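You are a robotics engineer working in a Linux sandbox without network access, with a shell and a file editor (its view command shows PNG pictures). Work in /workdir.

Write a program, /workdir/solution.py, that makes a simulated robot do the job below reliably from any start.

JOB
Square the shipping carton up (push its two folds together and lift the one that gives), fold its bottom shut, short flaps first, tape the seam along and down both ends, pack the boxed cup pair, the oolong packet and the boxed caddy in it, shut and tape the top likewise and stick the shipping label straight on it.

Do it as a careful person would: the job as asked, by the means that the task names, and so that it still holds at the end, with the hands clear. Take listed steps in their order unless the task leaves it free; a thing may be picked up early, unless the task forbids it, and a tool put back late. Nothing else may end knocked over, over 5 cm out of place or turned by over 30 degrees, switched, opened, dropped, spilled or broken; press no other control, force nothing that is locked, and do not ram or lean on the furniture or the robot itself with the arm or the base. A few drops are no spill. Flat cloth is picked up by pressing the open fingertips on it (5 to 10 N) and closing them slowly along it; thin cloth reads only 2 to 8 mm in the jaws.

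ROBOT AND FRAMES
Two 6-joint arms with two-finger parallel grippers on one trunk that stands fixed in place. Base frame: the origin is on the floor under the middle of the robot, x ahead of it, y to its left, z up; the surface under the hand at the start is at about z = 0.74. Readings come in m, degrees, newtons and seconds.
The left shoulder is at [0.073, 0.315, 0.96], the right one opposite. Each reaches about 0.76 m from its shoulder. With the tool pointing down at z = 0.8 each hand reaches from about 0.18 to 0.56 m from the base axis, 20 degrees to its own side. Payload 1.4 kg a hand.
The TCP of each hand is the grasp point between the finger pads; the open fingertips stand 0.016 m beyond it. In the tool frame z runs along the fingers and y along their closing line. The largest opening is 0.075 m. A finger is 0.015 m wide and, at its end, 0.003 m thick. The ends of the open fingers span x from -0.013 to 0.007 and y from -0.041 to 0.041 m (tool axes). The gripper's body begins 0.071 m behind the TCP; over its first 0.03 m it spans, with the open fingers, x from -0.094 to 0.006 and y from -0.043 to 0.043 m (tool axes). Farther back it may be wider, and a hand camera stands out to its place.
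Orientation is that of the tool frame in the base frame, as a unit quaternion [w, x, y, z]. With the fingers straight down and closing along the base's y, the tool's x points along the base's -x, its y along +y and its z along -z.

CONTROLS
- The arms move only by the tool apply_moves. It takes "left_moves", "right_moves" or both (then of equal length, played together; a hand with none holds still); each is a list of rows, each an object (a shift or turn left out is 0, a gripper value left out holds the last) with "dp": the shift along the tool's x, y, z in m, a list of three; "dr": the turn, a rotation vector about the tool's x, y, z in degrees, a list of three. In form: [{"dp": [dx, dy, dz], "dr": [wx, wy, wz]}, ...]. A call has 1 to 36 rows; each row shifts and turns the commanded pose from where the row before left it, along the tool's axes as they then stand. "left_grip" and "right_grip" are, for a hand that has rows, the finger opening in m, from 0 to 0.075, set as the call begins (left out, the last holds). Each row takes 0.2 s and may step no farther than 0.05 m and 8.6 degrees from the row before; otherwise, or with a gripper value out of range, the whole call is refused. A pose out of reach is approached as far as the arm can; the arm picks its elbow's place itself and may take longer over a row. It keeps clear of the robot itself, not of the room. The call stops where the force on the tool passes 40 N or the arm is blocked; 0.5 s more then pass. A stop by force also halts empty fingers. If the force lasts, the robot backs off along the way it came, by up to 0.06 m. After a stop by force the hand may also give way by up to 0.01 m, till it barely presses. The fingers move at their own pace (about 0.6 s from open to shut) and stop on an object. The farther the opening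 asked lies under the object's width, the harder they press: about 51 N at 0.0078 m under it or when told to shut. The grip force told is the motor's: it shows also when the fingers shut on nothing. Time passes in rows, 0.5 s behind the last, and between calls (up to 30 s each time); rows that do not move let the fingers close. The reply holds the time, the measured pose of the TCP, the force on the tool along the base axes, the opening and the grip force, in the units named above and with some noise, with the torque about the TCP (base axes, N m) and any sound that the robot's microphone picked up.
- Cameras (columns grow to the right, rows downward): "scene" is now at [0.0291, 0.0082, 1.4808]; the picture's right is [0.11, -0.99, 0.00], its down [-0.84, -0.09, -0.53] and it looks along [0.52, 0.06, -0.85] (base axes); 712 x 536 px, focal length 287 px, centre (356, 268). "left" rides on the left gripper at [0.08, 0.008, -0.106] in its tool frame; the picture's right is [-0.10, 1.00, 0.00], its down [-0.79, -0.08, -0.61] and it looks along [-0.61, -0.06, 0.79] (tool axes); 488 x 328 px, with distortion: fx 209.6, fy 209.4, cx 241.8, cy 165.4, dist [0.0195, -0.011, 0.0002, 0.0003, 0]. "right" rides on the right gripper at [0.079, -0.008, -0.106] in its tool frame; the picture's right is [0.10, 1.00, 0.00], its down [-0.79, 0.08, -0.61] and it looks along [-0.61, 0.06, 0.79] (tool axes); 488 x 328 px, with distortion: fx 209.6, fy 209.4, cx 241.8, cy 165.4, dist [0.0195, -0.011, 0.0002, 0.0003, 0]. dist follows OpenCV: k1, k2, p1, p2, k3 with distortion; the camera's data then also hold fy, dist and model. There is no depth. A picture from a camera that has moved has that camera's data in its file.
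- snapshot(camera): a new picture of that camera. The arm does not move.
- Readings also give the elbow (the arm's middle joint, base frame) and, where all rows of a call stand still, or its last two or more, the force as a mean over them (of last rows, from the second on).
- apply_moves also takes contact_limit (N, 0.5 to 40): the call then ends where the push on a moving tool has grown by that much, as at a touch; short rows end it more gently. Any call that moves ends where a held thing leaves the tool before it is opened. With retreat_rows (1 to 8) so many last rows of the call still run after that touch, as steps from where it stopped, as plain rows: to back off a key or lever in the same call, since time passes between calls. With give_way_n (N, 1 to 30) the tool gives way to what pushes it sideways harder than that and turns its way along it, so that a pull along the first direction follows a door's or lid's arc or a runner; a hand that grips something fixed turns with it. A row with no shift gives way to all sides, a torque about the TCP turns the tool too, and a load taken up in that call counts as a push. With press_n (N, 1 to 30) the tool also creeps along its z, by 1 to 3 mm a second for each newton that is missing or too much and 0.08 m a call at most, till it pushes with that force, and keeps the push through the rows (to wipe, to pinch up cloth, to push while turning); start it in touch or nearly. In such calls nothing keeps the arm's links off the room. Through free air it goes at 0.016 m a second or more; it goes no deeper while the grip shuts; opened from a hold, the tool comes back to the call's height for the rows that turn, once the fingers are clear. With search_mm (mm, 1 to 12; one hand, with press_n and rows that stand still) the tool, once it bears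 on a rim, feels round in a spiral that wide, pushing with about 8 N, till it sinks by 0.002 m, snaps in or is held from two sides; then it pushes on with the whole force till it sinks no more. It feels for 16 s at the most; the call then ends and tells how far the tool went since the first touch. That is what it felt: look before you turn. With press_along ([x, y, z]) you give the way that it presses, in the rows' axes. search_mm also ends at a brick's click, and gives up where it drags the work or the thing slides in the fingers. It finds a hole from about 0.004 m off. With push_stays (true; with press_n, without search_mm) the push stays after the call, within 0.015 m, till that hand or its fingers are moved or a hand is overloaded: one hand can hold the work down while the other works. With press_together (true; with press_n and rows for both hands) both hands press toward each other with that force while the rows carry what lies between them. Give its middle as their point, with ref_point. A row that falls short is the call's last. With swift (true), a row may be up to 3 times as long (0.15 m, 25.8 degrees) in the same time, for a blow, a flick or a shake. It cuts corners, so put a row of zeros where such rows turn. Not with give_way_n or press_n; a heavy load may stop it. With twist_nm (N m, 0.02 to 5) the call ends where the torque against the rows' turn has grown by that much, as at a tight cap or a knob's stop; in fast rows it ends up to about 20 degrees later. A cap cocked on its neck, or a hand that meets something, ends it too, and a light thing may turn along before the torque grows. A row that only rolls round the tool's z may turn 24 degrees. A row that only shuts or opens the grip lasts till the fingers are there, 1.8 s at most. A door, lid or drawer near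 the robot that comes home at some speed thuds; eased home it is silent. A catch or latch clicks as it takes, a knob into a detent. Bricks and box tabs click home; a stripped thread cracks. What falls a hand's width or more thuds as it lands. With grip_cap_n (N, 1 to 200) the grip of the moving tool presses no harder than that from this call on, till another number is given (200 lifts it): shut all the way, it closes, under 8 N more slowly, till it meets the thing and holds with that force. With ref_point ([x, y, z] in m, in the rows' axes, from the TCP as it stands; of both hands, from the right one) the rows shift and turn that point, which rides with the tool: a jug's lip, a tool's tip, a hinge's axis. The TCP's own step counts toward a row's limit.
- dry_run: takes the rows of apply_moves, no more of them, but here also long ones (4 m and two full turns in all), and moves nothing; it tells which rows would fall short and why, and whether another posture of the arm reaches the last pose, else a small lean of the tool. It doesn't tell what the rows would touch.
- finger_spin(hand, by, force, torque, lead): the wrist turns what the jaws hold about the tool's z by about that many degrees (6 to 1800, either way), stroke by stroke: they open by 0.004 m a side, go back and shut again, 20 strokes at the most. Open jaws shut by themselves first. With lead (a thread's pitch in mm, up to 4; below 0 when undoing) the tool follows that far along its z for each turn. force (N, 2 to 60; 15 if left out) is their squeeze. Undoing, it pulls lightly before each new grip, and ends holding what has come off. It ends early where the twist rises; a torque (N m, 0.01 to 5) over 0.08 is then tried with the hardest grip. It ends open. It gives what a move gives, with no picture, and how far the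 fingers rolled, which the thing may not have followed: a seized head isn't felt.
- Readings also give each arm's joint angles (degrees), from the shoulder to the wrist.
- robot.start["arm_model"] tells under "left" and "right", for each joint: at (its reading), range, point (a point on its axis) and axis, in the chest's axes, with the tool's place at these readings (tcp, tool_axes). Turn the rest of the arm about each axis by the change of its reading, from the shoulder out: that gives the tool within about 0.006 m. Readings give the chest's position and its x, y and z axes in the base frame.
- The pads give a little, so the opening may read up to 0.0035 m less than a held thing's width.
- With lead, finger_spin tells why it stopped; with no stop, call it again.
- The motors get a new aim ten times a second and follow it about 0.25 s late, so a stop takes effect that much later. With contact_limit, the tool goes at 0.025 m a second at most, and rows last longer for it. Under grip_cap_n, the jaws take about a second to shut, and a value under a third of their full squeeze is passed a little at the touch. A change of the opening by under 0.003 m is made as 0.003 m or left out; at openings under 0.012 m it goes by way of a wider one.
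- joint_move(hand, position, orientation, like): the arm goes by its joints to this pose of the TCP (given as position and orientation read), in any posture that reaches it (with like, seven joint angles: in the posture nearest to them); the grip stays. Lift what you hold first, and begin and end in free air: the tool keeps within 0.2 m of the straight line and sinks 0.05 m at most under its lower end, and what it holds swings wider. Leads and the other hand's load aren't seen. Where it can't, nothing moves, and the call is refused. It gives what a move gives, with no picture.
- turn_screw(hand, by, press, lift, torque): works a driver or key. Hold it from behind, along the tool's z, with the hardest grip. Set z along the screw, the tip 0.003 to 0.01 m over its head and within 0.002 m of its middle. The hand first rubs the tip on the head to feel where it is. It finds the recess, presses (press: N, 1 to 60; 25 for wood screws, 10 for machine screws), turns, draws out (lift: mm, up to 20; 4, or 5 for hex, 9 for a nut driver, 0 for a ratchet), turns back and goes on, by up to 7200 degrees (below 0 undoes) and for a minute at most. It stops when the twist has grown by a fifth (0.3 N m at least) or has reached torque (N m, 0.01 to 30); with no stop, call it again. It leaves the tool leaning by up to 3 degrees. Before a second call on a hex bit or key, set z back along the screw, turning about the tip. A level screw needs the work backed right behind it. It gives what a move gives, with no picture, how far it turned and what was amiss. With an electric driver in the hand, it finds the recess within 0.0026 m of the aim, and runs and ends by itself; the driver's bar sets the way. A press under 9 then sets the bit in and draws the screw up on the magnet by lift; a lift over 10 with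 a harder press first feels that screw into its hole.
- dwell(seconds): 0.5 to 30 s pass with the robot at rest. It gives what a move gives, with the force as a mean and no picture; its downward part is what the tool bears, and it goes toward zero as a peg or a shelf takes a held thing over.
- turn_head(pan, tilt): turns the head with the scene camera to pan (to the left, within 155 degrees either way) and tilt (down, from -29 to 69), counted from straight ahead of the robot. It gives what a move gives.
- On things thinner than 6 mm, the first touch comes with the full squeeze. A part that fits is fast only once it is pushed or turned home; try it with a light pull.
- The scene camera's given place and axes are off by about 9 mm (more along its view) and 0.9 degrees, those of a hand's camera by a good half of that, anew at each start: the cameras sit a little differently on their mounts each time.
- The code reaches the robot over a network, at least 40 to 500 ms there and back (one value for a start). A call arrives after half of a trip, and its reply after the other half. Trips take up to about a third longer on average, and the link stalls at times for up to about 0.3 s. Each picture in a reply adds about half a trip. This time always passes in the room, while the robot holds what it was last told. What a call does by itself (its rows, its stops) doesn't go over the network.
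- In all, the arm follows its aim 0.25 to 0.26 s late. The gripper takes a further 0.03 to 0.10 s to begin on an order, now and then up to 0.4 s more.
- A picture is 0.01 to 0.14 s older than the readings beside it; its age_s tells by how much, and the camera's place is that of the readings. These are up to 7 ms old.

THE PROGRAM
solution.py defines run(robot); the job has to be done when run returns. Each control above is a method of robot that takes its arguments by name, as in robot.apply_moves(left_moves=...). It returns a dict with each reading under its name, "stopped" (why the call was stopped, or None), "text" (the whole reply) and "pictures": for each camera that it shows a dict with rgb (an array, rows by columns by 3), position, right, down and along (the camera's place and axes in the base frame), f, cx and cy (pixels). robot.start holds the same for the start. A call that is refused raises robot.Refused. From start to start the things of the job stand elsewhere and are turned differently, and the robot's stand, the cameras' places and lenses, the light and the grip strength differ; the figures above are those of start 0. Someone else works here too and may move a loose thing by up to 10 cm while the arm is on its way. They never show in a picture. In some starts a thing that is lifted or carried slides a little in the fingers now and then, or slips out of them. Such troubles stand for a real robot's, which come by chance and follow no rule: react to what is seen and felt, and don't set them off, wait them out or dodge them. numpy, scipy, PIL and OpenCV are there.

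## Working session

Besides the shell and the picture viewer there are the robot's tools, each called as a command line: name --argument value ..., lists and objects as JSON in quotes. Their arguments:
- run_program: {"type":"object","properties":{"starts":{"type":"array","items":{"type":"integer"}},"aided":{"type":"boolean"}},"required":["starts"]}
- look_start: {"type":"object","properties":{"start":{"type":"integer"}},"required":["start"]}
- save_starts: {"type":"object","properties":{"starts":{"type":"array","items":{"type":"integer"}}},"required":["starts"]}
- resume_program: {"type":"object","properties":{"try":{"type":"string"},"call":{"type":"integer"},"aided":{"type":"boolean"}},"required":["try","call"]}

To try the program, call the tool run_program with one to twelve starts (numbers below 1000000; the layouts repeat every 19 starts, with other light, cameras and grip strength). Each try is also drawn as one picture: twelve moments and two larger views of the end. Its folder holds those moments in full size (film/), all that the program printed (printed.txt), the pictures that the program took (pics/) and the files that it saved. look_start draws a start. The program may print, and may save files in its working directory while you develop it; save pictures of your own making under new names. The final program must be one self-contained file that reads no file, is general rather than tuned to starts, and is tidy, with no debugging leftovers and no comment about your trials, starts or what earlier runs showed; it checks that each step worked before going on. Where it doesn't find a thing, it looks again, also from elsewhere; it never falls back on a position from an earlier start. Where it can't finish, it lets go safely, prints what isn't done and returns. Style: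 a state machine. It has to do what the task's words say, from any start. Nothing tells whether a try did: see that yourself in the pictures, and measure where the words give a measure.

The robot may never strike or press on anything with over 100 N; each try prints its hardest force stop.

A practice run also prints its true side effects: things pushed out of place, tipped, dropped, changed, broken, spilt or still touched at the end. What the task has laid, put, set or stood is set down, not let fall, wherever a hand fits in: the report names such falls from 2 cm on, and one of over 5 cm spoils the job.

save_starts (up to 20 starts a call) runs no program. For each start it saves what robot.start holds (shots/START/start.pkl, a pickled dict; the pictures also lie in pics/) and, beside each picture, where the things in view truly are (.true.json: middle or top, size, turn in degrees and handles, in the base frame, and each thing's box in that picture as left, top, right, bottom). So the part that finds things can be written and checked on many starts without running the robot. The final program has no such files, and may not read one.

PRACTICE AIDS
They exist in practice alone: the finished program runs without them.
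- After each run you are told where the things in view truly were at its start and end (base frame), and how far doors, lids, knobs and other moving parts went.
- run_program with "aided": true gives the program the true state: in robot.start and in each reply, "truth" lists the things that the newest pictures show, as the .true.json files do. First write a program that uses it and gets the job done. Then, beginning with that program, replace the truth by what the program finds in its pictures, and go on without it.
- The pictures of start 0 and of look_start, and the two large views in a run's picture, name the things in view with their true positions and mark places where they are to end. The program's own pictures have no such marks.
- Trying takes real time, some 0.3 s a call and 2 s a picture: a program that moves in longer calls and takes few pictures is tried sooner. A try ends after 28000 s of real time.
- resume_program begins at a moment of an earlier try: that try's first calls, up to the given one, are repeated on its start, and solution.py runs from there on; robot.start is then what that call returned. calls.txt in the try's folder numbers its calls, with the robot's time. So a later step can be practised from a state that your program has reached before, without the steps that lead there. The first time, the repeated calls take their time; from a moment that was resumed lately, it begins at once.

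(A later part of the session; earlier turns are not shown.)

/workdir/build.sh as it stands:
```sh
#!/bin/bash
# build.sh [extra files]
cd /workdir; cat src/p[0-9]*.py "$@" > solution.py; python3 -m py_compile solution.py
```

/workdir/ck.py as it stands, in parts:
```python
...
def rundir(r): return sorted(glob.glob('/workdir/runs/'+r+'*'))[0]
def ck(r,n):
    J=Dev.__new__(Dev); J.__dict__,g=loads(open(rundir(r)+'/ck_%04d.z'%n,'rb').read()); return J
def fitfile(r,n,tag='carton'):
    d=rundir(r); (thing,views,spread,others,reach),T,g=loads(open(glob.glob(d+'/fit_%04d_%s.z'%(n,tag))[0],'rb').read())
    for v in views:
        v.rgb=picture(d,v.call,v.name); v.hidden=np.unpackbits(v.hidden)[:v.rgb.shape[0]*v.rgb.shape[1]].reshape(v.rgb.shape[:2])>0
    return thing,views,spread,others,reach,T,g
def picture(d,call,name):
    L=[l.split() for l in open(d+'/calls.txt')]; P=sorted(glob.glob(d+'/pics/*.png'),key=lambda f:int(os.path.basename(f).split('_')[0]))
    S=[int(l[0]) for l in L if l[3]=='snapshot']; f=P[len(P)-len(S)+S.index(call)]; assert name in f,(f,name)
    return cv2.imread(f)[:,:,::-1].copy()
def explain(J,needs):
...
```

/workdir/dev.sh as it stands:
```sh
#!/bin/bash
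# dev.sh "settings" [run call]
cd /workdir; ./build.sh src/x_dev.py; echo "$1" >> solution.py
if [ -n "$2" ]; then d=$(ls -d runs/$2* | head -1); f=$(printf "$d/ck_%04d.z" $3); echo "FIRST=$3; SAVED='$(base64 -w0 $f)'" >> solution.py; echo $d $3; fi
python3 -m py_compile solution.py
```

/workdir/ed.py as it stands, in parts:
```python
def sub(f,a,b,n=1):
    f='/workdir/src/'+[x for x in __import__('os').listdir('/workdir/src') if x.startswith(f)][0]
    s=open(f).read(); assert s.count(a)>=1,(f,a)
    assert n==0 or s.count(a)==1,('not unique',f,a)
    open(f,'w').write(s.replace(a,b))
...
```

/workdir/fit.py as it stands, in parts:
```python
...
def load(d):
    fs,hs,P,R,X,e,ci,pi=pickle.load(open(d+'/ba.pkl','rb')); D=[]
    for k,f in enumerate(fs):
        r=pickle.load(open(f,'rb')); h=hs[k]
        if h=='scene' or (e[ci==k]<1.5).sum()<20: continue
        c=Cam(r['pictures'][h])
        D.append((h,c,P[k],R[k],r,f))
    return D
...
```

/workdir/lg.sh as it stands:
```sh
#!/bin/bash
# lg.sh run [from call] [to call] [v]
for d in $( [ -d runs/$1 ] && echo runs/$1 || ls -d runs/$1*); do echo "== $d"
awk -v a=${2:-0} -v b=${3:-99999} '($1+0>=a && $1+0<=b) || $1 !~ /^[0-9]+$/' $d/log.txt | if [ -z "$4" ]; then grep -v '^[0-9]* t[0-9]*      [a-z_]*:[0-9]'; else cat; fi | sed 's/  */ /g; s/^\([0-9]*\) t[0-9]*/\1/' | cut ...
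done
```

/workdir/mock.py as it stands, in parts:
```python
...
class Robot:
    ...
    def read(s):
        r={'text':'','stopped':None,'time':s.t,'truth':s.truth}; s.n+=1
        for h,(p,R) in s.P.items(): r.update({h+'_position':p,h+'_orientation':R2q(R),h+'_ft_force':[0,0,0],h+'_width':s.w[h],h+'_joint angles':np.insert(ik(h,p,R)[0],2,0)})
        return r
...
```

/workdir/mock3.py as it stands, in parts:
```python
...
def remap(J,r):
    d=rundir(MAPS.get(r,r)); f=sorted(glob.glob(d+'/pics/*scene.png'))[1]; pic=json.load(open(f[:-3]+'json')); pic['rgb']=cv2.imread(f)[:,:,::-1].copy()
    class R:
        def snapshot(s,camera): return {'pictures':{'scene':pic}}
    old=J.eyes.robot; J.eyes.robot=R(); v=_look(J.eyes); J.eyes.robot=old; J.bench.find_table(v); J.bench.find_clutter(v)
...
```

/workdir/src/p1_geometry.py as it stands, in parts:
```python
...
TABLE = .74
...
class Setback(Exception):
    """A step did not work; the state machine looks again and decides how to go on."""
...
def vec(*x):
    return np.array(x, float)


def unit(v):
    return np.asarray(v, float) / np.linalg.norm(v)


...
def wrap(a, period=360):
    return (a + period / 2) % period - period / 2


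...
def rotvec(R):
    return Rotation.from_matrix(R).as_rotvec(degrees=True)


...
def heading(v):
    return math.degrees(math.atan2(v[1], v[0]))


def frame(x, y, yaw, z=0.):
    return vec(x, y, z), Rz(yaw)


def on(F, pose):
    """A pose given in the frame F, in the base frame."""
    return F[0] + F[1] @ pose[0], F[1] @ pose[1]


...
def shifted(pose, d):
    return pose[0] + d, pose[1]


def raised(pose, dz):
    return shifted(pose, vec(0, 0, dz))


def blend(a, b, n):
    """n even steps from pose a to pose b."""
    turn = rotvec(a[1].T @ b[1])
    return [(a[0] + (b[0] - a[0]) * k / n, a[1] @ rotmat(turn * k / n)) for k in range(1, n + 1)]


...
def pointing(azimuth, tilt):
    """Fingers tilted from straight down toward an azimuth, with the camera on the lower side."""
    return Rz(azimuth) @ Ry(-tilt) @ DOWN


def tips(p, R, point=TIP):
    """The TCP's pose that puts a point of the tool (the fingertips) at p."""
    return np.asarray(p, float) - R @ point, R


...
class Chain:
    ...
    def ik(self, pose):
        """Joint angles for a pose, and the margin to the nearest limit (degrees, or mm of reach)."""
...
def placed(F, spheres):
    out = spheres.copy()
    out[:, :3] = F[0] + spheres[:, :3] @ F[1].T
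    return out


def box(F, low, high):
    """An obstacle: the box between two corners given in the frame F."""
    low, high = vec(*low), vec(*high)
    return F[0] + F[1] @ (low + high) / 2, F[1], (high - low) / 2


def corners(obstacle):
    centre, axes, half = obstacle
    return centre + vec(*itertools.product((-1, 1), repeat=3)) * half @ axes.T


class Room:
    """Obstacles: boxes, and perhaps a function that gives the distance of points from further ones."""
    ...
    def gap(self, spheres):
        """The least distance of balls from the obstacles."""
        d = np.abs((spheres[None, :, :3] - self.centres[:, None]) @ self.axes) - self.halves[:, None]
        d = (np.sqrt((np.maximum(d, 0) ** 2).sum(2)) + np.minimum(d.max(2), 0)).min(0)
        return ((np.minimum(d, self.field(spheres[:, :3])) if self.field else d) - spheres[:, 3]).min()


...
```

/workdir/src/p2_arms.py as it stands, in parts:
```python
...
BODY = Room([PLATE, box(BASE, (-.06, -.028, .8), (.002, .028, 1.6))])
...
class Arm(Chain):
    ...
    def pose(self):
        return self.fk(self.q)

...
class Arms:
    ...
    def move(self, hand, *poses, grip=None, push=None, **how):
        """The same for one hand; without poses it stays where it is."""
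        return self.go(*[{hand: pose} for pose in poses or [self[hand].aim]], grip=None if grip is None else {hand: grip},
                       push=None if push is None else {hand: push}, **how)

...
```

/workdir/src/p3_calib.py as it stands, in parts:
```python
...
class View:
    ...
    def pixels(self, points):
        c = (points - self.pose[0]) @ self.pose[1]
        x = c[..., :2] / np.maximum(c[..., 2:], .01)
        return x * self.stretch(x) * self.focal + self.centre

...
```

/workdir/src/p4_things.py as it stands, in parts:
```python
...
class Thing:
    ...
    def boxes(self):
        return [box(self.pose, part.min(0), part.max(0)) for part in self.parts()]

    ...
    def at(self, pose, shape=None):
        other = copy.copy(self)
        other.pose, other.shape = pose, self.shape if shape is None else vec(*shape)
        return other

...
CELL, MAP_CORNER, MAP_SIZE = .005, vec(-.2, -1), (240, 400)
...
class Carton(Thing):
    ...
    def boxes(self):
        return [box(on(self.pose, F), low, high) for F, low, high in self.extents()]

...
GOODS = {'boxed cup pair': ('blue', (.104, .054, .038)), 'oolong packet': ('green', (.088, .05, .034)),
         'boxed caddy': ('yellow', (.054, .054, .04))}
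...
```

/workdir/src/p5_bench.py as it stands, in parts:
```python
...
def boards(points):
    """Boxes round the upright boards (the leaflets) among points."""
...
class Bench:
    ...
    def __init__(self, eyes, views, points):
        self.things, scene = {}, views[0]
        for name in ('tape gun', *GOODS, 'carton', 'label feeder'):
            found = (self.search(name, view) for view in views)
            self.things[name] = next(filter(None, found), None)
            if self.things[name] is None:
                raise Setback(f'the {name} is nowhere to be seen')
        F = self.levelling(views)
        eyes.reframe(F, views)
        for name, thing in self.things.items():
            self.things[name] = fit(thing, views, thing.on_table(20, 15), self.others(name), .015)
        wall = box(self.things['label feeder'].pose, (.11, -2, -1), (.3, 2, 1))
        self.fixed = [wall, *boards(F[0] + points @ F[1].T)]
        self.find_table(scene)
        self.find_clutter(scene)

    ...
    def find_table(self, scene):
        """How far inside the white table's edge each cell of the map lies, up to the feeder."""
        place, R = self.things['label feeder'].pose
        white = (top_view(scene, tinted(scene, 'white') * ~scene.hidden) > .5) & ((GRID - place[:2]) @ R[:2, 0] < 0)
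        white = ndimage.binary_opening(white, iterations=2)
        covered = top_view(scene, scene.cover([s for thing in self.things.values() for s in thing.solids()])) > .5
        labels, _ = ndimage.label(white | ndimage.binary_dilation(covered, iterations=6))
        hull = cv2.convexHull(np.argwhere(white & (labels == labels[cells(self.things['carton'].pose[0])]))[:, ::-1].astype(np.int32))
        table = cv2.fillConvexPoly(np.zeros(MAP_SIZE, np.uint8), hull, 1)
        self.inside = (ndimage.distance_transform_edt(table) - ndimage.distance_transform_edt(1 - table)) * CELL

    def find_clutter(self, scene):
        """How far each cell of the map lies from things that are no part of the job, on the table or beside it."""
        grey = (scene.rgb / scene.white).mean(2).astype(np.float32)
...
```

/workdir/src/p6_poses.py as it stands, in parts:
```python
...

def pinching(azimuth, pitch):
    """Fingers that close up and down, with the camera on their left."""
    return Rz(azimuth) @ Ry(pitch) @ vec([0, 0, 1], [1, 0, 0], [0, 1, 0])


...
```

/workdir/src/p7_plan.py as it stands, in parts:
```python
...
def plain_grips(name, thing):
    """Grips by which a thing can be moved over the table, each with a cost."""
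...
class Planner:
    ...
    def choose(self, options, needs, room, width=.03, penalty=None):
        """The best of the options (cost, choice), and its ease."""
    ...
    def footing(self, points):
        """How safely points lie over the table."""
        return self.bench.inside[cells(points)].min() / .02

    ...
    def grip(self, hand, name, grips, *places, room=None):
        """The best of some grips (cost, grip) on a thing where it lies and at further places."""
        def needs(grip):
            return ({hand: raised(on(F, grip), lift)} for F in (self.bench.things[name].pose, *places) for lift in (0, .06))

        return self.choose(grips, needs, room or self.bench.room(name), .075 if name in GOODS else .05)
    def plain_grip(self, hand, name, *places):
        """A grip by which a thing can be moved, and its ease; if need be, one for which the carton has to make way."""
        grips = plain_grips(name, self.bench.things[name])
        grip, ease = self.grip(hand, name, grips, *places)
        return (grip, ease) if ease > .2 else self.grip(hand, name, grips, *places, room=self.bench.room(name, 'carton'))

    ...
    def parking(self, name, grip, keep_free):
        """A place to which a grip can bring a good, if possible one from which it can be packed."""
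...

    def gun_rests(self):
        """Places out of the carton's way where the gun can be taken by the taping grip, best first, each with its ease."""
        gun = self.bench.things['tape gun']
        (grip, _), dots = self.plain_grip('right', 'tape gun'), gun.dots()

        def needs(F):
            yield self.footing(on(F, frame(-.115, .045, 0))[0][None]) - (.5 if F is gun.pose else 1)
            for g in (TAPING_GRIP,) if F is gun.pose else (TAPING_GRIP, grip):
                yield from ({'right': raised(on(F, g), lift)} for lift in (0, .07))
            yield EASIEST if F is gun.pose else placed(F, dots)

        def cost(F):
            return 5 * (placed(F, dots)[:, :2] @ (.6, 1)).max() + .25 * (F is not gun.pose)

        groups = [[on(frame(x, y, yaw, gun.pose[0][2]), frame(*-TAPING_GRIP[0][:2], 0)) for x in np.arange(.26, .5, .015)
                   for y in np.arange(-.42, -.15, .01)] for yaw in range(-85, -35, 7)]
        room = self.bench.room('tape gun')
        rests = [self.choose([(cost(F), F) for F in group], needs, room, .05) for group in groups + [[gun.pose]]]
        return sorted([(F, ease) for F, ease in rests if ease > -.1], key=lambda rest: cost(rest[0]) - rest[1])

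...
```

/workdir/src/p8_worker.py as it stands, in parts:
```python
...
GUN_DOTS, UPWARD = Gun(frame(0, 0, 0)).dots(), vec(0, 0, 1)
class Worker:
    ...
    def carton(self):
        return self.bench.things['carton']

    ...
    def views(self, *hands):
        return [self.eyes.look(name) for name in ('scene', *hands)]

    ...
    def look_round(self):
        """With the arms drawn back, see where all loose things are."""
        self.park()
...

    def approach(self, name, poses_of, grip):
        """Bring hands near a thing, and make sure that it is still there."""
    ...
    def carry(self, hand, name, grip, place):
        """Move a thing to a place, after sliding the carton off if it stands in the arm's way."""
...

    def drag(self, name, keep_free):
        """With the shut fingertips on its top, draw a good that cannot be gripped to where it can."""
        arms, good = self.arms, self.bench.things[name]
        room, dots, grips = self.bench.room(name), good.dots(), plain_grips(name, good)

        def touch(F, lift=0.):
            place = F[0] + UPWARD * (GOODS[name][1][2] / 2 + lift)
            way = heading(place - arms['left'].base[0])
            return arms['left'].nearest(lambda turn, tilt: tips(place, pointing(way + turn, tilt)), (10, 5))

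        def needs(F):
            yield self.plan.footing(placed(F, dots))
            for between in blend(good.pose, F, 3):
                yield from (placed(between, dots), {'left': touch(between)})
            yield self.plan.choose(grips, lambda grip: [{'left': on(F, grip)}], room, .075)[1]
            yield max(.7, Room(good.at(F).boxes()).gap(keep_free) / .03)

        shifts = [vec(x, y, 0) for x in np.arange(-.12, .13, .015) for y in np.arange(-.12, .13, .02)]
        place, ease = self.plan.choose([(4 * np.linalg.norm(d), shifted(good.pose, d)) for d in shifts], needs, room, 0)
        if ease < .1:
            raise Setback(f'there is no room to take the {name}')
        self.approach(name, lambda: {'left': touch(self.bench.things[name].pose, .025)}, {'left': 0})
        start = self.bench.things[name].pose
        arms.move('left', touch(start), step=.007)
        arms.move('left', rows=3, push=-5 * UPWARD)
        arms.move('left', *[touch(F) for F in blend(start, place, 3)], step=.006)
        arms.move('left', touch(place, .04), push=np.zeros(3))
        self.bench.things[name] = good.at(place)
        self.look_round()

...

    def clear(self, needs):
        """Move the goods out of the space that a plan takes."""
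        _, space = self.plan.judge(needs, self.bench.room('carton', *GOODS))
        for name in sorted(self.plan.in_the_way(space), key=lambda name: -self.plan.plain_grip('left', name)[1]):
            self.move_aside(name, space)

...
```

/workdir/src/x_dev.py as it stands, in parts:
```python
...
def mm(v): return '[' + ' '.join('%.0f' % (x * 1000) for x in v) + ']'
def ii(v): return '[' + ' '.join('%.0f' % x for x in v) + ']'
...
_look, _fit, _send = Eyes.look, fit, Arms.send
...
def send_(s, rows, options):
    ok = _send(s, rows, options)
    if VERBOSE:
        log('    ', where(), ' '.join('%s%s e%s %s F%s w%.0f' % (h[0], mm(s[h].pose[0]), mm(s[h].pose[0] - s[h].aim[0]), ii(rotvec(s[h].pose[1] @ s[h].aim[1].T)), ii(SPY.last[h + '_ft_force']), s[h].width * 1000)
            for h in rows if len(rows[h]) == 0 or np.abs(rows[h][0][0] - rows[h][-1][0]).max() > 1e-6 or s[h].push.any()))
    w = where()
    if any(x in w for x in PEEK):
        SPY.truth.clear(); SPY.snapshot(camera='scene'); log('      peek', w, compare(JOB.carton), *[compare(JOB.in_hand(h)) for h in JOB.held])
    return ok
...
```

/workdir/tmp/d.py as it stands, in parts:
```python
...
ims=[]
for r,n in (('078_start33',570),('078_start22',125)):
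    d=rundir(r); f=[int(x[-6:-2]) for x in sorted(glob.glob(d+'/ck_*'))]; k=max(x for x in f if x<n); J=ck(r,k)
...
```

```bash
cd /workdir; ./build.sh; sed -n '524,533p' runs/078_start33/calls.txt | cut -c1-200; cat > tmp/a.py <<'E'
exec(open('/workdir/ck.py').read())
J=ck('078_start33',522)
print(J.bench.things['boxed caddy'].pose[0])
for b in J.bench.fixed: print(mm(b[0]),ii(rotvec(b[1])),mm(b[2]))
g,e=J.plan.plain_grip('left','boxed caddy'); print(g[0],ii(rotvec(g[1])),e)
P=on(J.bench.things['boxed caddy'].pose,g)
for lift in (0,.055):
    q,m=J.arms['left'].ik(raised(P,lift)); print(ii(q),m)
explain(J,[{'left':P},{'left':raised(P,.055)}])
print(P[1])
a=picture(rundir('078_start33'),527,'scene') if 0 else None
L=[l.split() for l in open(rundir('078_start33')+'/calls.txt')]
print([l for l in L if 526<=int(l[0])<=528])
A=picture(rundir('078_start33'),527,'scene'); B=picture(rundir('078_start33'),528,'left')
cv2.imwrite('tmp/a.png',np.hstack([cv2.resize(A[60:388,80:480],None,fx=1.5,fy=1.5),cv2.resize(B,None,fx=1.5,fy=1.5)])[:,:,::-1])
E
python3 tmp/a.py
```

```text
524 1046.1 s snapshot
525 1046.5 s snapshot
526 1057.8 s apply_moves
527 1058.0 s snapshot
528 1058.4 s snapshot
529 1059.8 s apply_moves
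530 1060.9 s apply_moves
531 1061.8 s apply_moves
532 1063.2 s apply_moves
533 1064.5 s apply_moves
[0.595 0.409 0.76 ]
[766 -234 815] [0 0 2] [95 2000 1000]
[594 151 883] [-1 16 4] [27 218 156]
[604 813 883] [-0 17 0] [27 227 156]
[0.    0.    0.022] [95 95 -48] -0.03526621723348869
[-23 72 43 61 37 -85] 17.09981485527351
[-23 69 37 71 37 -85] 10.141977195506913
 left joint 17 room 16 ball 33 at [583 390 813] body 273;
 left joint 10 room 16 ball 33 at [583 390 868] body 287;
[[-0.257  0.899  0.354]
 [ 0.529  0.437 -0.727]
 [-0.809  0.    -0.588]]
[['526', '1057.8', 's', 'apply_moves'], ['527', '1058.0', 's', 'snapshot'], ['528', '1058.4', 's', 'snapshot']]
```

View /workdir/tmp/a.png

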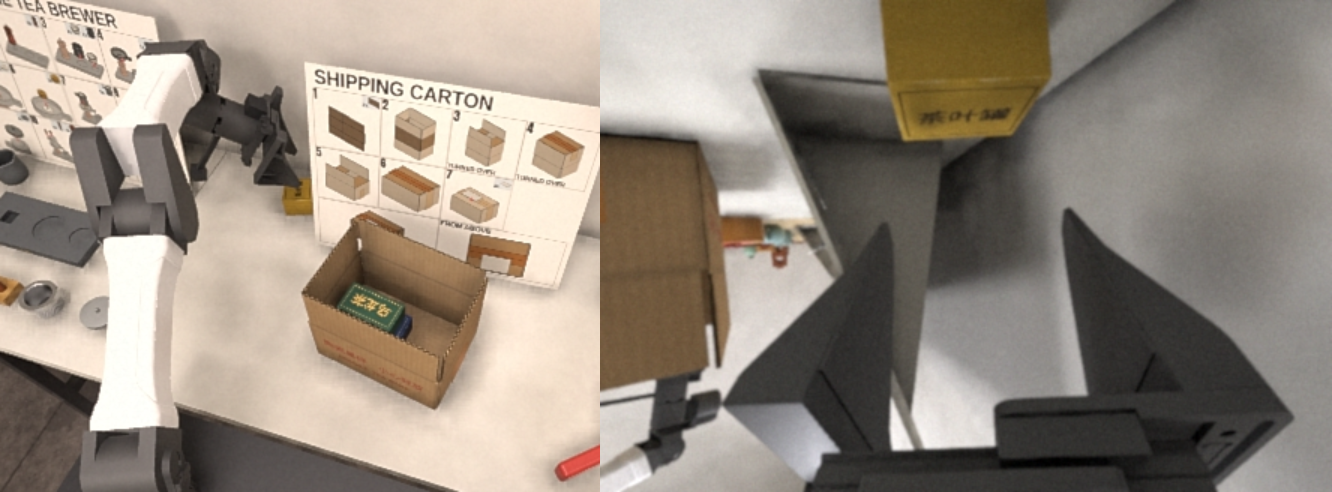

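```bash
cd /workdir; cat > tmp/a.py <<'E'
exec(open('/workdir/ck.py').read())
ims=[]
for r in ('078_start33','078_start22','078_start19'):
    n=sorted(int(f[-6:-2]) for f in glob.glob(rundir(r)+'/ck_*'))[0]
    J=ck(r,n)
    m=sorted(int(os.path.basename(f)[4:8]) for f in glob.glob(rundir(r)+'/fit_*carton.z'))[0]
    th,views,*_=fitfile(r,m); v=views[0]
    xs=np.arange(.8,.1,-.002); ys=np.arange(.9,-.6,-.002)
    P=np.stack(np.broadcast_arrays(xs[:,None],ys[None],TABLE),-1)
    px=v.pixels(P).astype(np.float32); im=cv2.remap(v.rgb,px[...,0],px[...,1],1)
    im=np.clip((im.astype(float)-100)*1.7,0,255).astype(np.uint8)
    def pp(p): return int((.9-p[1])/.002),int((.8-p[0])/.002)
    w=J.bench.fixed[0]; a,b=[w[0]+w[1]@(-w[2][0],y,0) for y in (-1,1.5)]
    for t in np.linspace(0,1,120): cv2.circle(im,pp(a+(b-a)*t),1,(255,0,0),-1)
    for w in J.bench.fixed[1:]:
        c=corners(w); c=c[c[:,2]<.8]; cv2.polylines(im,[cv2.convexHull(np.array([pp(p) for p in c]))],True,(0,160,0),1)
    for x in (.2,.5,.6,.7): cv2.putText(im,'%.1f_'%x,(0,pp((x,0))[1]),0,.5,(0,0,255))
    ims.append(im)
cv2.imwrite('tmp/a.png',np.vstack(ims)[:,:,::-1])
E
python3 tmp/a.py
```

```text
(no output)
```

View /workdir/tmp/a.png

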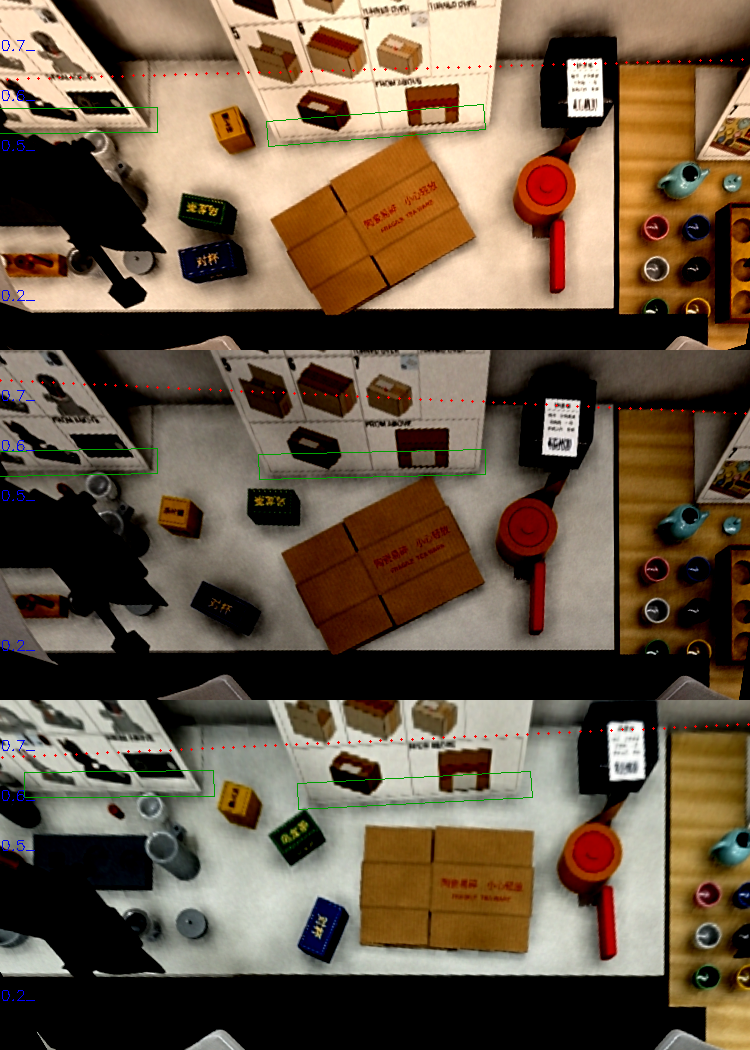

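```bash
cd /workdir; cat > tmp/e.py <<'E'
from ed import *
sub('x_dev',"""            for h in rows if len(rows[h]) == 0 or np.abs(rows[h][0][0] - rows[h][-1][0]).max() > 1e-6 or s[h].push.any()))""",
"""            for h in rows if np.abs(was[h] - s[h].pose[0]).max() > 1e-3 or s[h].push.any()))""")
sub('x_dev',"""    ok = _send(s, rows, options)
""","""    was = {h: s[h].pose[0] for h in rows}; ok = _send(s, rows, options)
""")
E
cat ed.py; PYTHONPATH=. python3 tmp/e.py; ./dev.sh "MAX_SETBACKS=0
_s2=Arms.send
def s3(s,rows,o):
    r=_s2(s,rows,o); log('   q',ii(s['left'].read),'cmd',ii(s['left'].nominal.ik(s['left'].command)[0]),len(rows['left']),SPY.last['left_elbow']); return r
Arms.send=s3" 078_start33 522
```

```text
def sub(f,a,b,n=1):
    f='/workdir/src/'+[x for x in __import__('os').listdir('/workdir/src') if x.startswith(f)][0]
    s=open(f).read(); assert s.count(a)>=1,(f,a)
    assert n==0 or s.count(a)==1,('not unique',f,a)
    open(f,'w').write(s.replace(a,b))
def between(f,a,b,new):
    """replace from the start of a up to the start of b"""
    f='/workdir/src/'+[x for x in __import__('os').listdir('/workdir/src') if x.startswith(f)][0]
    s=open(f).read(); assert s.count(a)==1,(f,a,s.count(a)); i=s.index(a); j=s.index(b,i+1) if b else len(s)
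    open(f,'w').write(s[:i]+new+s[j:])
runs/078_start33 522
```

resume_program --try "078_start33" --call 522 --aided true

```text
start 33: the program ran to its end; ended at 1064 s after 10 calls; force stops 1, the hardest at 40 N; side effects: none; picture: runs/079_start33/film.png
truly, at the start (base frame, m): shipping carton middle [0.324, 0.212, 0.742], turned -60.0 degrees; boxed cup pair middle [0.287, 0.46, 0.759], turned -79.0 degrees; shipping carton inside top [0.287, 0.191, 0.813], turned -60.0 degrees; oolong packet middle [0.381, 0.47, 0.757], turned 79.0 degrees; boxed caddy middle [0.541, 0.418, 0.76], turned 18.0 degrees; shipping label middle [0.577, -0.243, 0.815], turned -89.0 degrees; shipping carton back bottom flap middle [0.321, 0.049, 0.751], turned to 0.0 degrees (shut 90.0, open 0.0); shipping carton left wall middle [0.309, 0.238, 0.748], turned to 2.0 degrees (shut 90.0, open 0.0); shipping carton left top flap middle [0.378, 0.278, 0.748], turned to 0.0 degrees (shut 90.0, open 0.0); shipping carton back wall middle [0.394, 0.091, 0.751], turned to 178.0 degrees (shut 90.0, open 0.0); shipping carton left bottom flap middle [0.239, 0.198, 0.748], turned to 0.0 degrees (shut 90.0, open 0.0); shipping carton front top flap middle [0.396, 0.254, 0.742], turned to 0.0 degrees (shut 90.0, open 0.0); shipping carton front bottom flap middle [0.251, 0.17, 0.742], turned to 0.0 degrees (shut 90.0, open 0.0); red tape gun middle [0.379, -0.19, 0.769], turned 0.0 degrees; shipping carton back top flap middle [0.466, 0.133, 0.751], turned to 0.0 degrees (shut 90.0, open 0.0); millstone lid middle [0.295, 0.61, 0.752], turned 90.0 degrees
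truly, at the end (base frame, m): shipping carton middle [0.461, 0.131, 0.79], turned -100.0 degrees; boxed cup pair middle [0.399, 0.184, 0.766], turned -100.0 degrees; oolong packet middle [0.398, 0.186, 0.802], turned 80.0 degrees; boxed caddy middle [0.611, 0.394, 0.769], turned 19.0 degrees; shipping label middle [0.577, -0.243, 0.821], turned -89.0 degrees; shipping carton left wall middle [0.408, 0.244, 0.79], turned to 89.9 degrees (shut 90.0, open 0.0); tasting cup middle [0.19, -0.4, 0.754], turned 90.0 degrees; shipping carton left top flap middle [0.408, 0.244, 0.87], turned to 0.8 degrees (shut 90.0, open 0.0); carton leaflet middle [0.611, 0.134, 0.886], turned -86.0 degrees; tasting cup middle [0.27, -0.4, 0.754], turned 90.0 degrees; tasting cup middle [0.19, -0.48, 0.754], turned 90.0 degrees; shipping carton left bottom flap middle [0.402, 0.209, 0.745], turned to 89.7 degrees (shut 90.0, open 0.0); tasting cup middle [0.27, -0.48, 0.754], turned 90.0 degrees; tasting cup middle [0.35, -0.4, 0.754], turned 90.0 degrees; shipping carton front top flap middle [0.461, 0.131, 0.874], turned to 0.3 degrees (shut 90.0, open 0.0); tasting cup middle [0.35, -0.48, 0.754], turned 90.0 degrees
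truly, parts that move: shipping carton back bottom flap turns from 90 (shut) to 0 (open) degrees: 0 at the start, -0.2 to 90.3 on the way, 90 at the end; shipping carton left wall turns from 90 (shut) to 0 (open) degrees: 2 at the start, 2 to 135 on the way, 89.9 at the end; shipping carton left top flap turns from 90 (shut) to 0 (open) degrees: 0 at the start, 0 to 1.8 on the way, 0.8 at the end; shipping carton back wall turns from 90 (shut) to 0 (open) degrees: 178 at the start, 45 to 178 on the way, 90.1 at the end; shipping carton left bottom flap turns from 90 (shut) to 0 (open) degrees: 0 at the start, 0 to 106.3 on the way, 89.7 at the end; shipping carton front top flap turns from 90 (shut) to 0 (open) degrees: 0 at the start, -3.7 to 3.8 on the way, 0.3 at the end; shipping carton front bottom flap turns from 90 (shut) to 0 (open) degrees: 0 at the start, -0.1 to 90.3 on the way, 90 at the end; shipping carton back top flap turns from 90 (shut) to 0 (open) degrees: 0 at the start, 0 to 8.6 on the way, 1.2 at the end
packing: the hand was stopped over the boxed caddy
```

```bash
cd /workdir; ./lg.sh 079 525 540 v | cut -c1-200
```

```text
== runs/079_start33
526 found carton at [372 145 790] -10 [90 90 89 87 84 0 2 1 0] | err [-2 -3 0] yaw 0.1 true [90 ? ? ? ? 1 ? 1 ?] tilt 90
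526 READY packing [372 145 0] -10 ease 0.3
526 carry boxed caddy to [360 520 760] -150
527 approach:1670/take l[598 411 835] e[3 2 -2] [1 -1 0] F[-4 -3 0] w75
527 q [-22 65 44 57 37 -83] cmd [-22 67 42 58 36 -84] 31 [0.3002, 0.398, 1.071]
529 see approach:1672/take m0.62 n85 moved [4 -2 0] boxed caddy at [599 408 760] 23 | err [5 1 0] yaw 4 tilt 0
530 approach:1675/take l[600 409 837] e[2 2 -0] [1 -1 0] F[-4 -2 -0] w75
530 q [-22 76 22 74 37 -90] cmd [-22 80 15 80 36 -92] 2 [0.3161, 0.4039, 1.0231]
531 approach:1676/take l[615 401 848] e[17 -6 11] [-2 -9 -1] F[-20 -12 6] w74
531 q [-22 72 29 66 32 -92] cmd [-22 80 16 80 36 -92] 2 [0.312, 0.402, 1.0389]
532 >> take:1715/carry stopped in row 3 (left hand): the force on the tool passed its limit at 40 N (the readings are from after the stop); the commanded pose is now the measured one
532 take:1715/carry l[603 380 820] e[0 0 0] [0 0 0] F[-4 -2 1] w74
532 q [-22 75 34 67 25 -95] cmd [-22 75 34 67 25 -95] 7 [0.3149, 0.4022, 1.028]
532 SETBACK pack the hand was stopped over the boxed caddy
532 END
```

```bash
cd /workdir; python3 - <<'E'
import json,glob
for s in range(19):
    f=glob.glob('shots/%d/pics/000_scene.true.json'%s)
    if not f: continue
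    d=json.load(open(f[0])); d=d if isinstance(d,list) else d['things']
    T={}
    for t in d: T.setdefault(t['name'],[]).append(t)
    print(s,[(n,T[n][0].get('centre')[:2],T[n][0].get('yaw')) for n in ('millstone lid','tasting cup','shipping label','carton leaflet') if n in T])
E
```

```text
0 [('millstone lid', [0.345, 0.51], 90.0)]
1 [('millstone lid', [0.395, 0.46], 90.0), ('shipping label', [0.676, -0.386], -90.0)]
2 [('millstone lid', [0.345, 0.51], 90.0), ('shipping label', [0.628, -0.335], -90.0)]
3 [('millstone lid', [0.295, 0.61], 90.0)]
4 [('millstone lid', [0.445, 0.51], 90.0), ('shipping label', [0.734, -0.338], -90.0)]
5 [('millstone lid', [0.395, 0.56], 90.0), ('shipping label', [0.678, -0.285], -90.0)]
6 [('millstone lid', [0.295, 0.41], 90.0), ('shipping label', [0.581, -0.43], -91.0)]
7 [('millstone lid', [0.534, 0.187], 45.0), ('shipping label', [0.13, -0.619], -134.0), ('carton leaflet', [0.393, -0.412], -134.0)]
8 [('shipping label', [0.578, -0.268], -88.0), ('carton leaflet', [0.587, 0.202], -86.0)]
9 [('millstone lid', [0.345, 0.41], 90.0), ('shipping label', [0.631, -0.425], -91.0)]
10 [('millstone lid', [0.395, 0.51], 90.0), ('shipping label', [0.678, -0.335], -90.0)]
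11 [('millstone lid', [0.295, 0.51], 90.0), ('shipping label', [0.583, -0.34], -87.0)]
12 [('millstone lid', [0.245, 0.41], 90.0), ('shipping label', [0.528, -0.435], -90.0)]
13 [('millstone lid', [0.245, 0.51], 90.0), ('shipping label', [0.537, -0.267], -90.0)]
14 [('millstone lid', [0.295, 0.61], 90.0), ('shipping label', [0.577, -0.243], -89.0)]
15 [('millstone lid', [0.345, 0.61], 90.0), ('shipping label', [0.633, -0.228], -89.0)]
16 [('shipping label', [0.532, -0.317], -94.0), ('carton leaflet', [0.551, 0.13], -86.0)]
17 [('millstone lid', [0.295, 0.51], 90.0), ('shipping label', [0.578, -0.335], -90.0)]
18 [('millstone lid', [0.295, 0.51], 90.0), ('shipping label', [0.578, -0.335], -90.0)]
```

```bash
cd /workdir; grep -l "drag" runs/0[4-7]*/log.txt | tr '\n' ' '; for f in $(grep -l "drag" runs/07*/log.txt | head -4); do echo $f; grep -E "drag" $f | sed 's/  */ /g' | cut -c1-170 | head -12; done
```

```text
runs/078_start24/log.txt runs/078_start31/log.txt runs/078_start32/log.txt runs/078_start24/log.txt
523 t943 approach:1670/drag l[650 368 817] e[-0 -5 1] [-0 0 -1] F[-5 -1 -0] w0
525 t943 see approach:1672/drag m1.00 n103 moved [1 1 0] boxed caddy at [663 376 760] 9 | err [1 1 0] yaw 0 tilt 0
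526 t944 approach:1675/drag 
527 t945 approach:1676/drag 
528 t947 drag:1810/move_aside l[652 376 796] e[1 2 5] [0 -0 1] F[0 -1 4] w0
529 t948 drag:1811/move_aside l[651 376 795] e[-0 2 3] [0 -0 1] F[-4 -1 8] w0
530 t951 drag:1812/move_aside l[621 391 798] e[13 -2 5] [1 -3 0] F[2 -2 5] w0
531 t952 drag:1813/move_aside l[608 395 829] e[-0 2 -5] [0 1 1] F[-1 -0 -1] w0
532 t959 drag:1815/move_aside l[189 401 982] e[-1 -3 0] [1 -0 1] F[2 -0 1] w0
532 t959 CHECK pack 3 drag:1815/move_aside
533 t960 look_round:1662/drag 
534 t960 see look_round:1665/drag m0.99 n169 moved [0 -0 0] carton at [407 159 790] -12 [89 90 84 88 84 1 2 1 1] | err [-2 -2 0] yaw -0.3 true [90 ? ? ? ? 1 ? 1 ?] tilt 9
runs/078_start31/log.txt
123 t266 approach:1670/drag l[222 180 815] e[-2 0 -4] [-0 1 0] F[-2 3 -0] w25
125 t266 see approach:1672/drag m0.70 n94 moved [4 1 0] boxed cup pair at [231 179 759] 90 | err [4 1 0] yaw 1 tilt 0
126 t268 approach:1675/drag 
127 t269 approach:1676/drag 
128 t271 drag:1810/move_aside l[229 182 794] e[0 2 -0] [1 -0 0] F[0 0 -0] w0
129 t272 drag:1811/move_aside l[228 182 793] e[-0 2 -1] [1 -0 0] F[1 0 8] w0
130 t275 drag:1812/move_aside l[243 185 793] e[-11 5 -1] [1 3 0] F[-4 0 3] w0
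131 t276 drag:1813/move_aside l[256 181 837] e[1 1 3] [0 -1 0] F[-1 -1 -2] w0
132 t282 drag:1815/move_aside l[194 407 980] e[-3 3 -0] [1 0 1] F[0 -1 -1] w0 r[206 -402 979] e[-1 1 2] [-1 -0 0] F[1 1 2] w52
132 t282 CHECK square 0 drag:1815/move_aside
133 t283 look_round:1662/drag 
134 t283 see look_round:1665/drag m1.00 n136 moved [0 -0 0] carton at [325 -98 746] -0 [2 0 0 0 0 0 0 0 0] | err [0 0 -0] yaw 0.1 true [? ? ? 0 ? ? ? ? ?] tilt 0
runs/078_start32/log.txt
116 t242 approach:1670/drag l[217 204 815] e[-2 0 -0] [0 1 -0] F[-1 2 0] w0
118 t242 see approach:1672/drag m0.98 n82 moved [2 -1 0] oolong packet at [223 201 757] 107 | err [1 -1 0] yaw 1 tilt 0
119 t243 approach:1675/drag 
120 t244 approach:1676/drag 
121 t246 drag:1810/move_aside l[218 202 789] e[-3 -1 -1] [-0 0 1] F[1 1 0] w0
122 t247 drag:1811/move_aside l[218 202 788] e[-2 -1 -2] [-0 0 1] F[0 -0 6] w0
123 t249 drag:1812/move_aside l[235 205 789] e[-14 1 -1] [0 3 0] F[-3 0 3] w0
124 t251 drag:1813/move_aside l[248 201 832] e[-1 -3 2] [-1 -0 0] F[-0 -1 -2] w0
125 t256 drag:1815/move_aside l[210 405 981] e[-3 -2 0] [0 0 1] F[1 -1 -1] w0
125 t256 CHECK square 0 drag:1815/move_aside
126 t257 look_round:1662/drag 
127 t257 see look_round:1665/drag m0.97 n117 moved [-0 0 0] carton at [321 -41 746] -0 [2 0 0 0 0 0 0 0 0]
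```

```bash
cd /workdir; for s in 24 31 32; do grep -A8 "drag:1815/move_aside l" runs/078_start$s/log.txt | grep -E "oolong|cup|caddy" | sed 's/  */ /g' | cut -c1-170 | head -3; done; ./lg.sh 078_start31 56 160 | grep -vE "CHECK|hold" | cut -c1-150
```

```text
534 t960 see look_round:1665/drag m1.00 n26 moved [3 -5 0] boxed caddy at [620 390 760] 13 | err [1 1 0] yaw 3 tilt 0
534 t960 carry boxed caddy to [360 480 760] 90
537 t967 see approach:1672/take m1.00 n80 moved [-0 0 0] boxed caddy at [620 390 760] 11 | err [0 1 0] yaw -0 tilt 0
134 t283 see look_round:1665/drag m1.00 n28 moved [-23 2 0] boxed cup pair at [234 180 759] 91 | err [0 -0 0] yaw 0 tilt 0
137 t290 see approach:1672/drag m0.83 n102 moved [-1 1 0] boxed cup pair at [233 180 759] 92 | err [-0 1 0] yaw 2 tilt 0
146 t307 see look_round:1665/drag m1.00 n30 moved [-21 1 0] boxed cup pair at [243 181 759] 91 | err [0 0 0] yaw -0 tilt 0
127 t257 see look_round:1665/drag m1.00 n22 moved [-19 2 0] oolong packet at [232 204 757] 109 | err [0 -0 0] yaw 1 tilt 0
130 t263 see approach:1672/drag m0.98 n86 moved [2 -1 0] oolong packet at [235 203 757] 108 | err [2 -1 0] yaw 0 tilt 0
139 t278 see look_round:1665/drag m1.00 n26 moved [-20 2 0] oolong packet at [242 206 757] 110 | err [1 -0 0] yaw 0 tilt 0
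== runs/078_start31
56 see look_round:1665/square m1.00 n135 moved [0 0 0] carton at [325 -98 746] -0 [2 0 0 0 0 0 0 0 0] | err [0 0 -0] yaw 0.1 true [? ? ? 0 ? ? ? ? ?] 
59 see look_round:1665/prepare m1.00 n135 moved [-0 0 0] carton at [325 -98 746] -0 [2 0 0 0 0 0 0 0 0] | err [0 0 -0] yaw 0.1 true [? ? ? 0 ? ? ? ? ?
59 carry tape gun to [353 -577 769] -71
62 see approach:1672/take m0.79 n106 moved [1 1 0] tape gun at [460 -442 769] -0 | err [1 2 0] [2 2 0] yaw -0 tilt 0
80 see put:1743/carry m0.84 n122 moved [-2 -5 0] tape gun at [351 -582 769] -73 | err [1 1 0] [1 1 0] yaw 1 tilt 0
80 carry boxed caddy to [460 360 760] 180
83 see approach:1672/take m1.00 n82 moved [-0 1 0] boxed caddy at [449 198 760] 41 | err [-1 0 0] yaw 0 tilt 0
101 see put:1743/carry m1.00 n86 moved [0 1 0] boxed caddy at [460 361 760] 180 | err [-3 -1 0] yaw -0 tilt 0
101 carry oolong packet to [260 300 757] -60
104 see approach:1672/take m0.97 n102 moved [-2 1 0] oolong packet at [306 209 757] 64 | err [-2 0 0] yaw -1 tilt 0
122 see put:1743/carry m0.85 n104 moved [-1 -0 0] oolong packet at [259 300 757] -60 | err [-0 -1 0] yaw -0 tilt 0
125 see approach:1672/drag m0.70 n94 moved [4 1 0] boxed cup pair at [231 179 759] 90 | err [4 1 0] yaw 1 tilt 0
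134 see look_round:1665/drag m1.00 n136 moved [0 -0 0] carton at [325 -98 746] -0 [2 0 0 0 0 0 0 0 0] | err [0 0 -0] yaw 0.1 true [? ? ? 0 ? ? ? ? ?] 
134 see look_round:1665/drag m1.00 n28 moved [-23 2 0] boxed cup pair at [234 180 759] 91 | err [0 -0 0] yaw 0 tilt 0
137 see approach:1672/drag m0.83 n102 moved [-1 1 0] boxed cup pair at [233 180 759] 92 | err [-0 1 0] yaw 2 tilt 0
146 see look_round:1665/drag m1.00 n135 moved [-0 0 0] carton at [325 -98 746] -0 [2 0 0 0 0 0 0 0 0] | err [0 0 -0] yaw 0.1 true [? ? ? 0 ? ? ? ? ?] 
146 see look_round:1665/drag m1.00 n30 moved [-21 1 0] boxed cup pair at [243 181 759] 91 | err [0 0 0] yaw -0 tilt 0
149 see approach:1672/drag m0.84 n102 moved [-1 1 0] boxed cup pair at [241 182 759] 93 | err [-1 1 0] yaw 1 tilt 0
158 see look_round:1665/drag m1.00 n135 moved [-0 0 0] carton at [325 -98 746] -0 [2 0 0 0 0 0 0 0 0] | err [0 0 -0] yaw 0.1 true [? ? ? 0 ? ? ? ? ?] 
158 see look_round:1665/drag m1.00 n30 moved [-15 0 0] boxed cup pair at [243 181 759] 92 | err [0 1 0] yaw -0 tilt 0
158 SETBACK square there is no room to take the boxed cup pair
```

```bash
cd /workdir; cat > tmp/e.py <<'E'
from ed import *
between('p8',"    def drag(self, name, keep_free):","    def clear(self, needs):",'''    def drag(self, name, keep_free):
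        """With the shut fingertips on its top, draw a good to where it is easier to grip.  False if there is no way to."""
        arms, good = self.arms, self.bench.things[name]
        R, shift = self.plan.dragging(name, keep_free)
        if shift is None:
            return False
        self.approach(name, lambda: {'left': on_top(self.bench.things[name], R, .025)}, {'left': 0})
        start, way = on_top(self.bench.things[name], R, -.002), unit(shift)
        arms.move('left', start, step=.007)
        arms.move('left', rows=3, push=-5 * UPWARD)
        arms.move('left', rows=2, push=4 * way - 5 * UPWARD)
        arms.move('left', shifted(start, shift + .006 * way), step=.006)
        arms.move('left', raised(arms['left'].aim, .04), push=np.zeros(3))
        self.bench.things[name] = good.at(shifted(good.pose, shift))
        self.look_round()
        return True

    def move_aside(self, name, keep_free):
        for drags in range(4):
            grip, ease = self.plan.plain_grip('left', name)
            if ease >= .35 or drags == 3 or not self.drag(name, keep_free):
                break
        if ease < 0:
            raise Setback(f'there is no room to take the {name}')
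        self.carry('left', name, grip, self.plan.parking(name, grip, keep_free))

''')
sub('p6','''def pinching(azimuth, pitch):''','''def on_top(good, R, lift=0.):
    """The shut fingertips on the middle of a good."""
    return tips(good.pose[0] + (0, 0, good.fixed_parts[0][:, 2].max() + lift), R)


def pinching(azimuth, pitch):''')
sub('p7','''        def needs(grip):
            return ({hand: raised(on(F, grip), lift)} for F in (self.bench.things[name].pose, *places) for lift in (0, .06))
''','''        pose = self.bench.things[name].pose

        def needs(grip):
            yield from ({hand: raised(on(F, grip), lift)} for F in (pose, *places) for lift in (0, .06))
            for turn in (-4, 4) * (name in GOODS):
                yield .2 + self.arms[hand].ik(raised(on(on(pose, frame(0, 0, turn)), grip), .06))[1] / 8
''')
sub('p7','''    def gun_rests(self):''','''    def dragging(self, name, keep_free):
        """The hand's direction and the shift by which a good can be drawn to where it is easy to grip, or None for the shift."""
        good, room = self.bench.things[name], self.bench.room(name)
        dots, grips, best = good.dots(), plain_grips(name, good), (.1, None, None)
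        start = min(room.gap(placed(good.pose, dots)), BODY.gap(placed(good.pose, dots)))

        def touching(R, pose):
            return [{'left': on_top(good.at(pose), R, lift)} for lift in (0, .03)]

        def needs(shift):
            F = shifted(good.pose, shift)
            yield self.footing(placed(F, dots))
            for between in blend(good.pose, F, 4):
                yield (room.gap(placed(between, dots)) - min(start - .008, .004)) / .015
            yield from touching(R, F)
            yield self.choose(grips, lambda grip: [{'left': raised(on(F, grip), lift)} for lift in (0, .06)], room, .075)[1]
            yield max(.7, Room(good.at(F).boxes()).gap(keep_free) / .03)

        shifts = [(3 * math.hypot(x, y), vec(x, y, 0)) for x in np.arange(-.14, .13, .02) for y in np.arange(-.12, .13, .02)
                  if math.hypot(x, y) > .025]
        for azimuths in ((-20, 0, 20, 40), (-100, -80, -60, -40), (60, 80, 100)):
            R, ease = self.choose([(.004 * tilt, pointing(azimuth, tilt)) for azimuth in azimuths for tilt in range(0, 51, 10)],
                                  lambda R: touching(R, good.pose), room, 0)
            if ease > best[0]:
                shift, further = self.choose(shifts, needs, room, 0)
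                best = max(best, (min(ease, further), R, shift), key=lambda option: option[0])
            if best[0] > .6:
                break
        return best[1:]

    def gun_rests(self):''')
sub('p5','''        wall = box(self.things['label feeder'].pose, (.11, -2, -1), (.3, 2, 1))
        self.fixed = [wall, *boards(F[0] + points @ F[1].T)]
        self.find_table(scene)
''','''        wall = box(frame(*self.things['label feeder'].pose[0][:2], self.find_table(scene)), (.1, -2, 0), (.3, 2, 2))
        self.fixed = [wall, *boards(F[0] + points @ F[1].T)]
''')
sub('p5','''        """How far inside the white table's edge each cell of the map lies, up to the feeder."""''','''        """Map how far inside the white table's edge each cell lies, up to the feeder.  Gives the table's heading."""''')
sub('p5','''        self.inside = (ndimage.distance_transform_edt(table) - ndimage.distance_transform_edt(1 - table)) * CELL
''','''        self.inside = (ndimage.distance_transform_edt(table) - ndimage.distance_transform_edt(1 - table)) * CELL
        front = np.argwhere((abs(self.inside) < 1.5 * CELL) & (np.dstack(np.gradient(self.inside)) @ R[:2, 0] > .9 * CELL))
        return wrap(heading(cv2.fitLine(front.astype(np.float32), cv2.DIST_HUBER, 0, .01, .01)[:2, 0]) - 90, 180)
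''')
E
PYTHONPATH=. python3 tmp/e.py; ./build.sh; cat > tmp/a.py <<'E'
exec(open('/workdir/ck.py').read())
import time
for r,n,name in (('078_start33',522,'boxed caddy'),('078_start22',122,'oolong packet'),('078_start31',132,'boxed cup pair'),('078_start24',520,'boxed caddy')):
    n=min((int(f[-6:-2]) for f in glob.glob(rundir(r)+'/ck_*')),key=lambda k:abs(k-n))
    J=ck(r,n); t=time.time()
    g,e=J.plan.plain_grip('left',name)
    R,s=J.plan.dragging(name,np.array([[9,9,9,0.]]))
    print(r,n,mm(J.bench.things[name].pose[0]),'%.2f'%e,None if s is None else (mm(s),ii(R[:,2]*100)),'%.1f s'%(time.time()-t))
    m=sorted(int(os.path.basename(f)[4:8]) for f in glob.glob(rundir(r)+'/fit_*carton.z'))[0]
    th,views,*_=fitfile(r,m); print('table heading',J.bench.find_table(views[0]))
E
python3 tmp/a.py
```

```text
078_start33 522 [595 409 760] -0.43 ('[-100 40 0]', '[59 -49 -64]') 0.1 sTraceback (most recent call last):
  File "/workdir/tmp/a.py", line 10, in <module>
    th,views,*_=fitfile(r,m); print('table heading',J.bench.find_table(views[0]))
                                                    ~~~~~~~~~~~~~~~~~~^^^^^^^^^^
  File "/workdir/src/p5_bench.py", line 75, in find_table
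    covered = top_view(scene, scene.cover([s for thing in self.things.values() for s in thing.solids()])) > .5
                                                                                        ^^^^^^^^^^^^
AttributeError: 'NoneType' object has no attribute 'solids'
```

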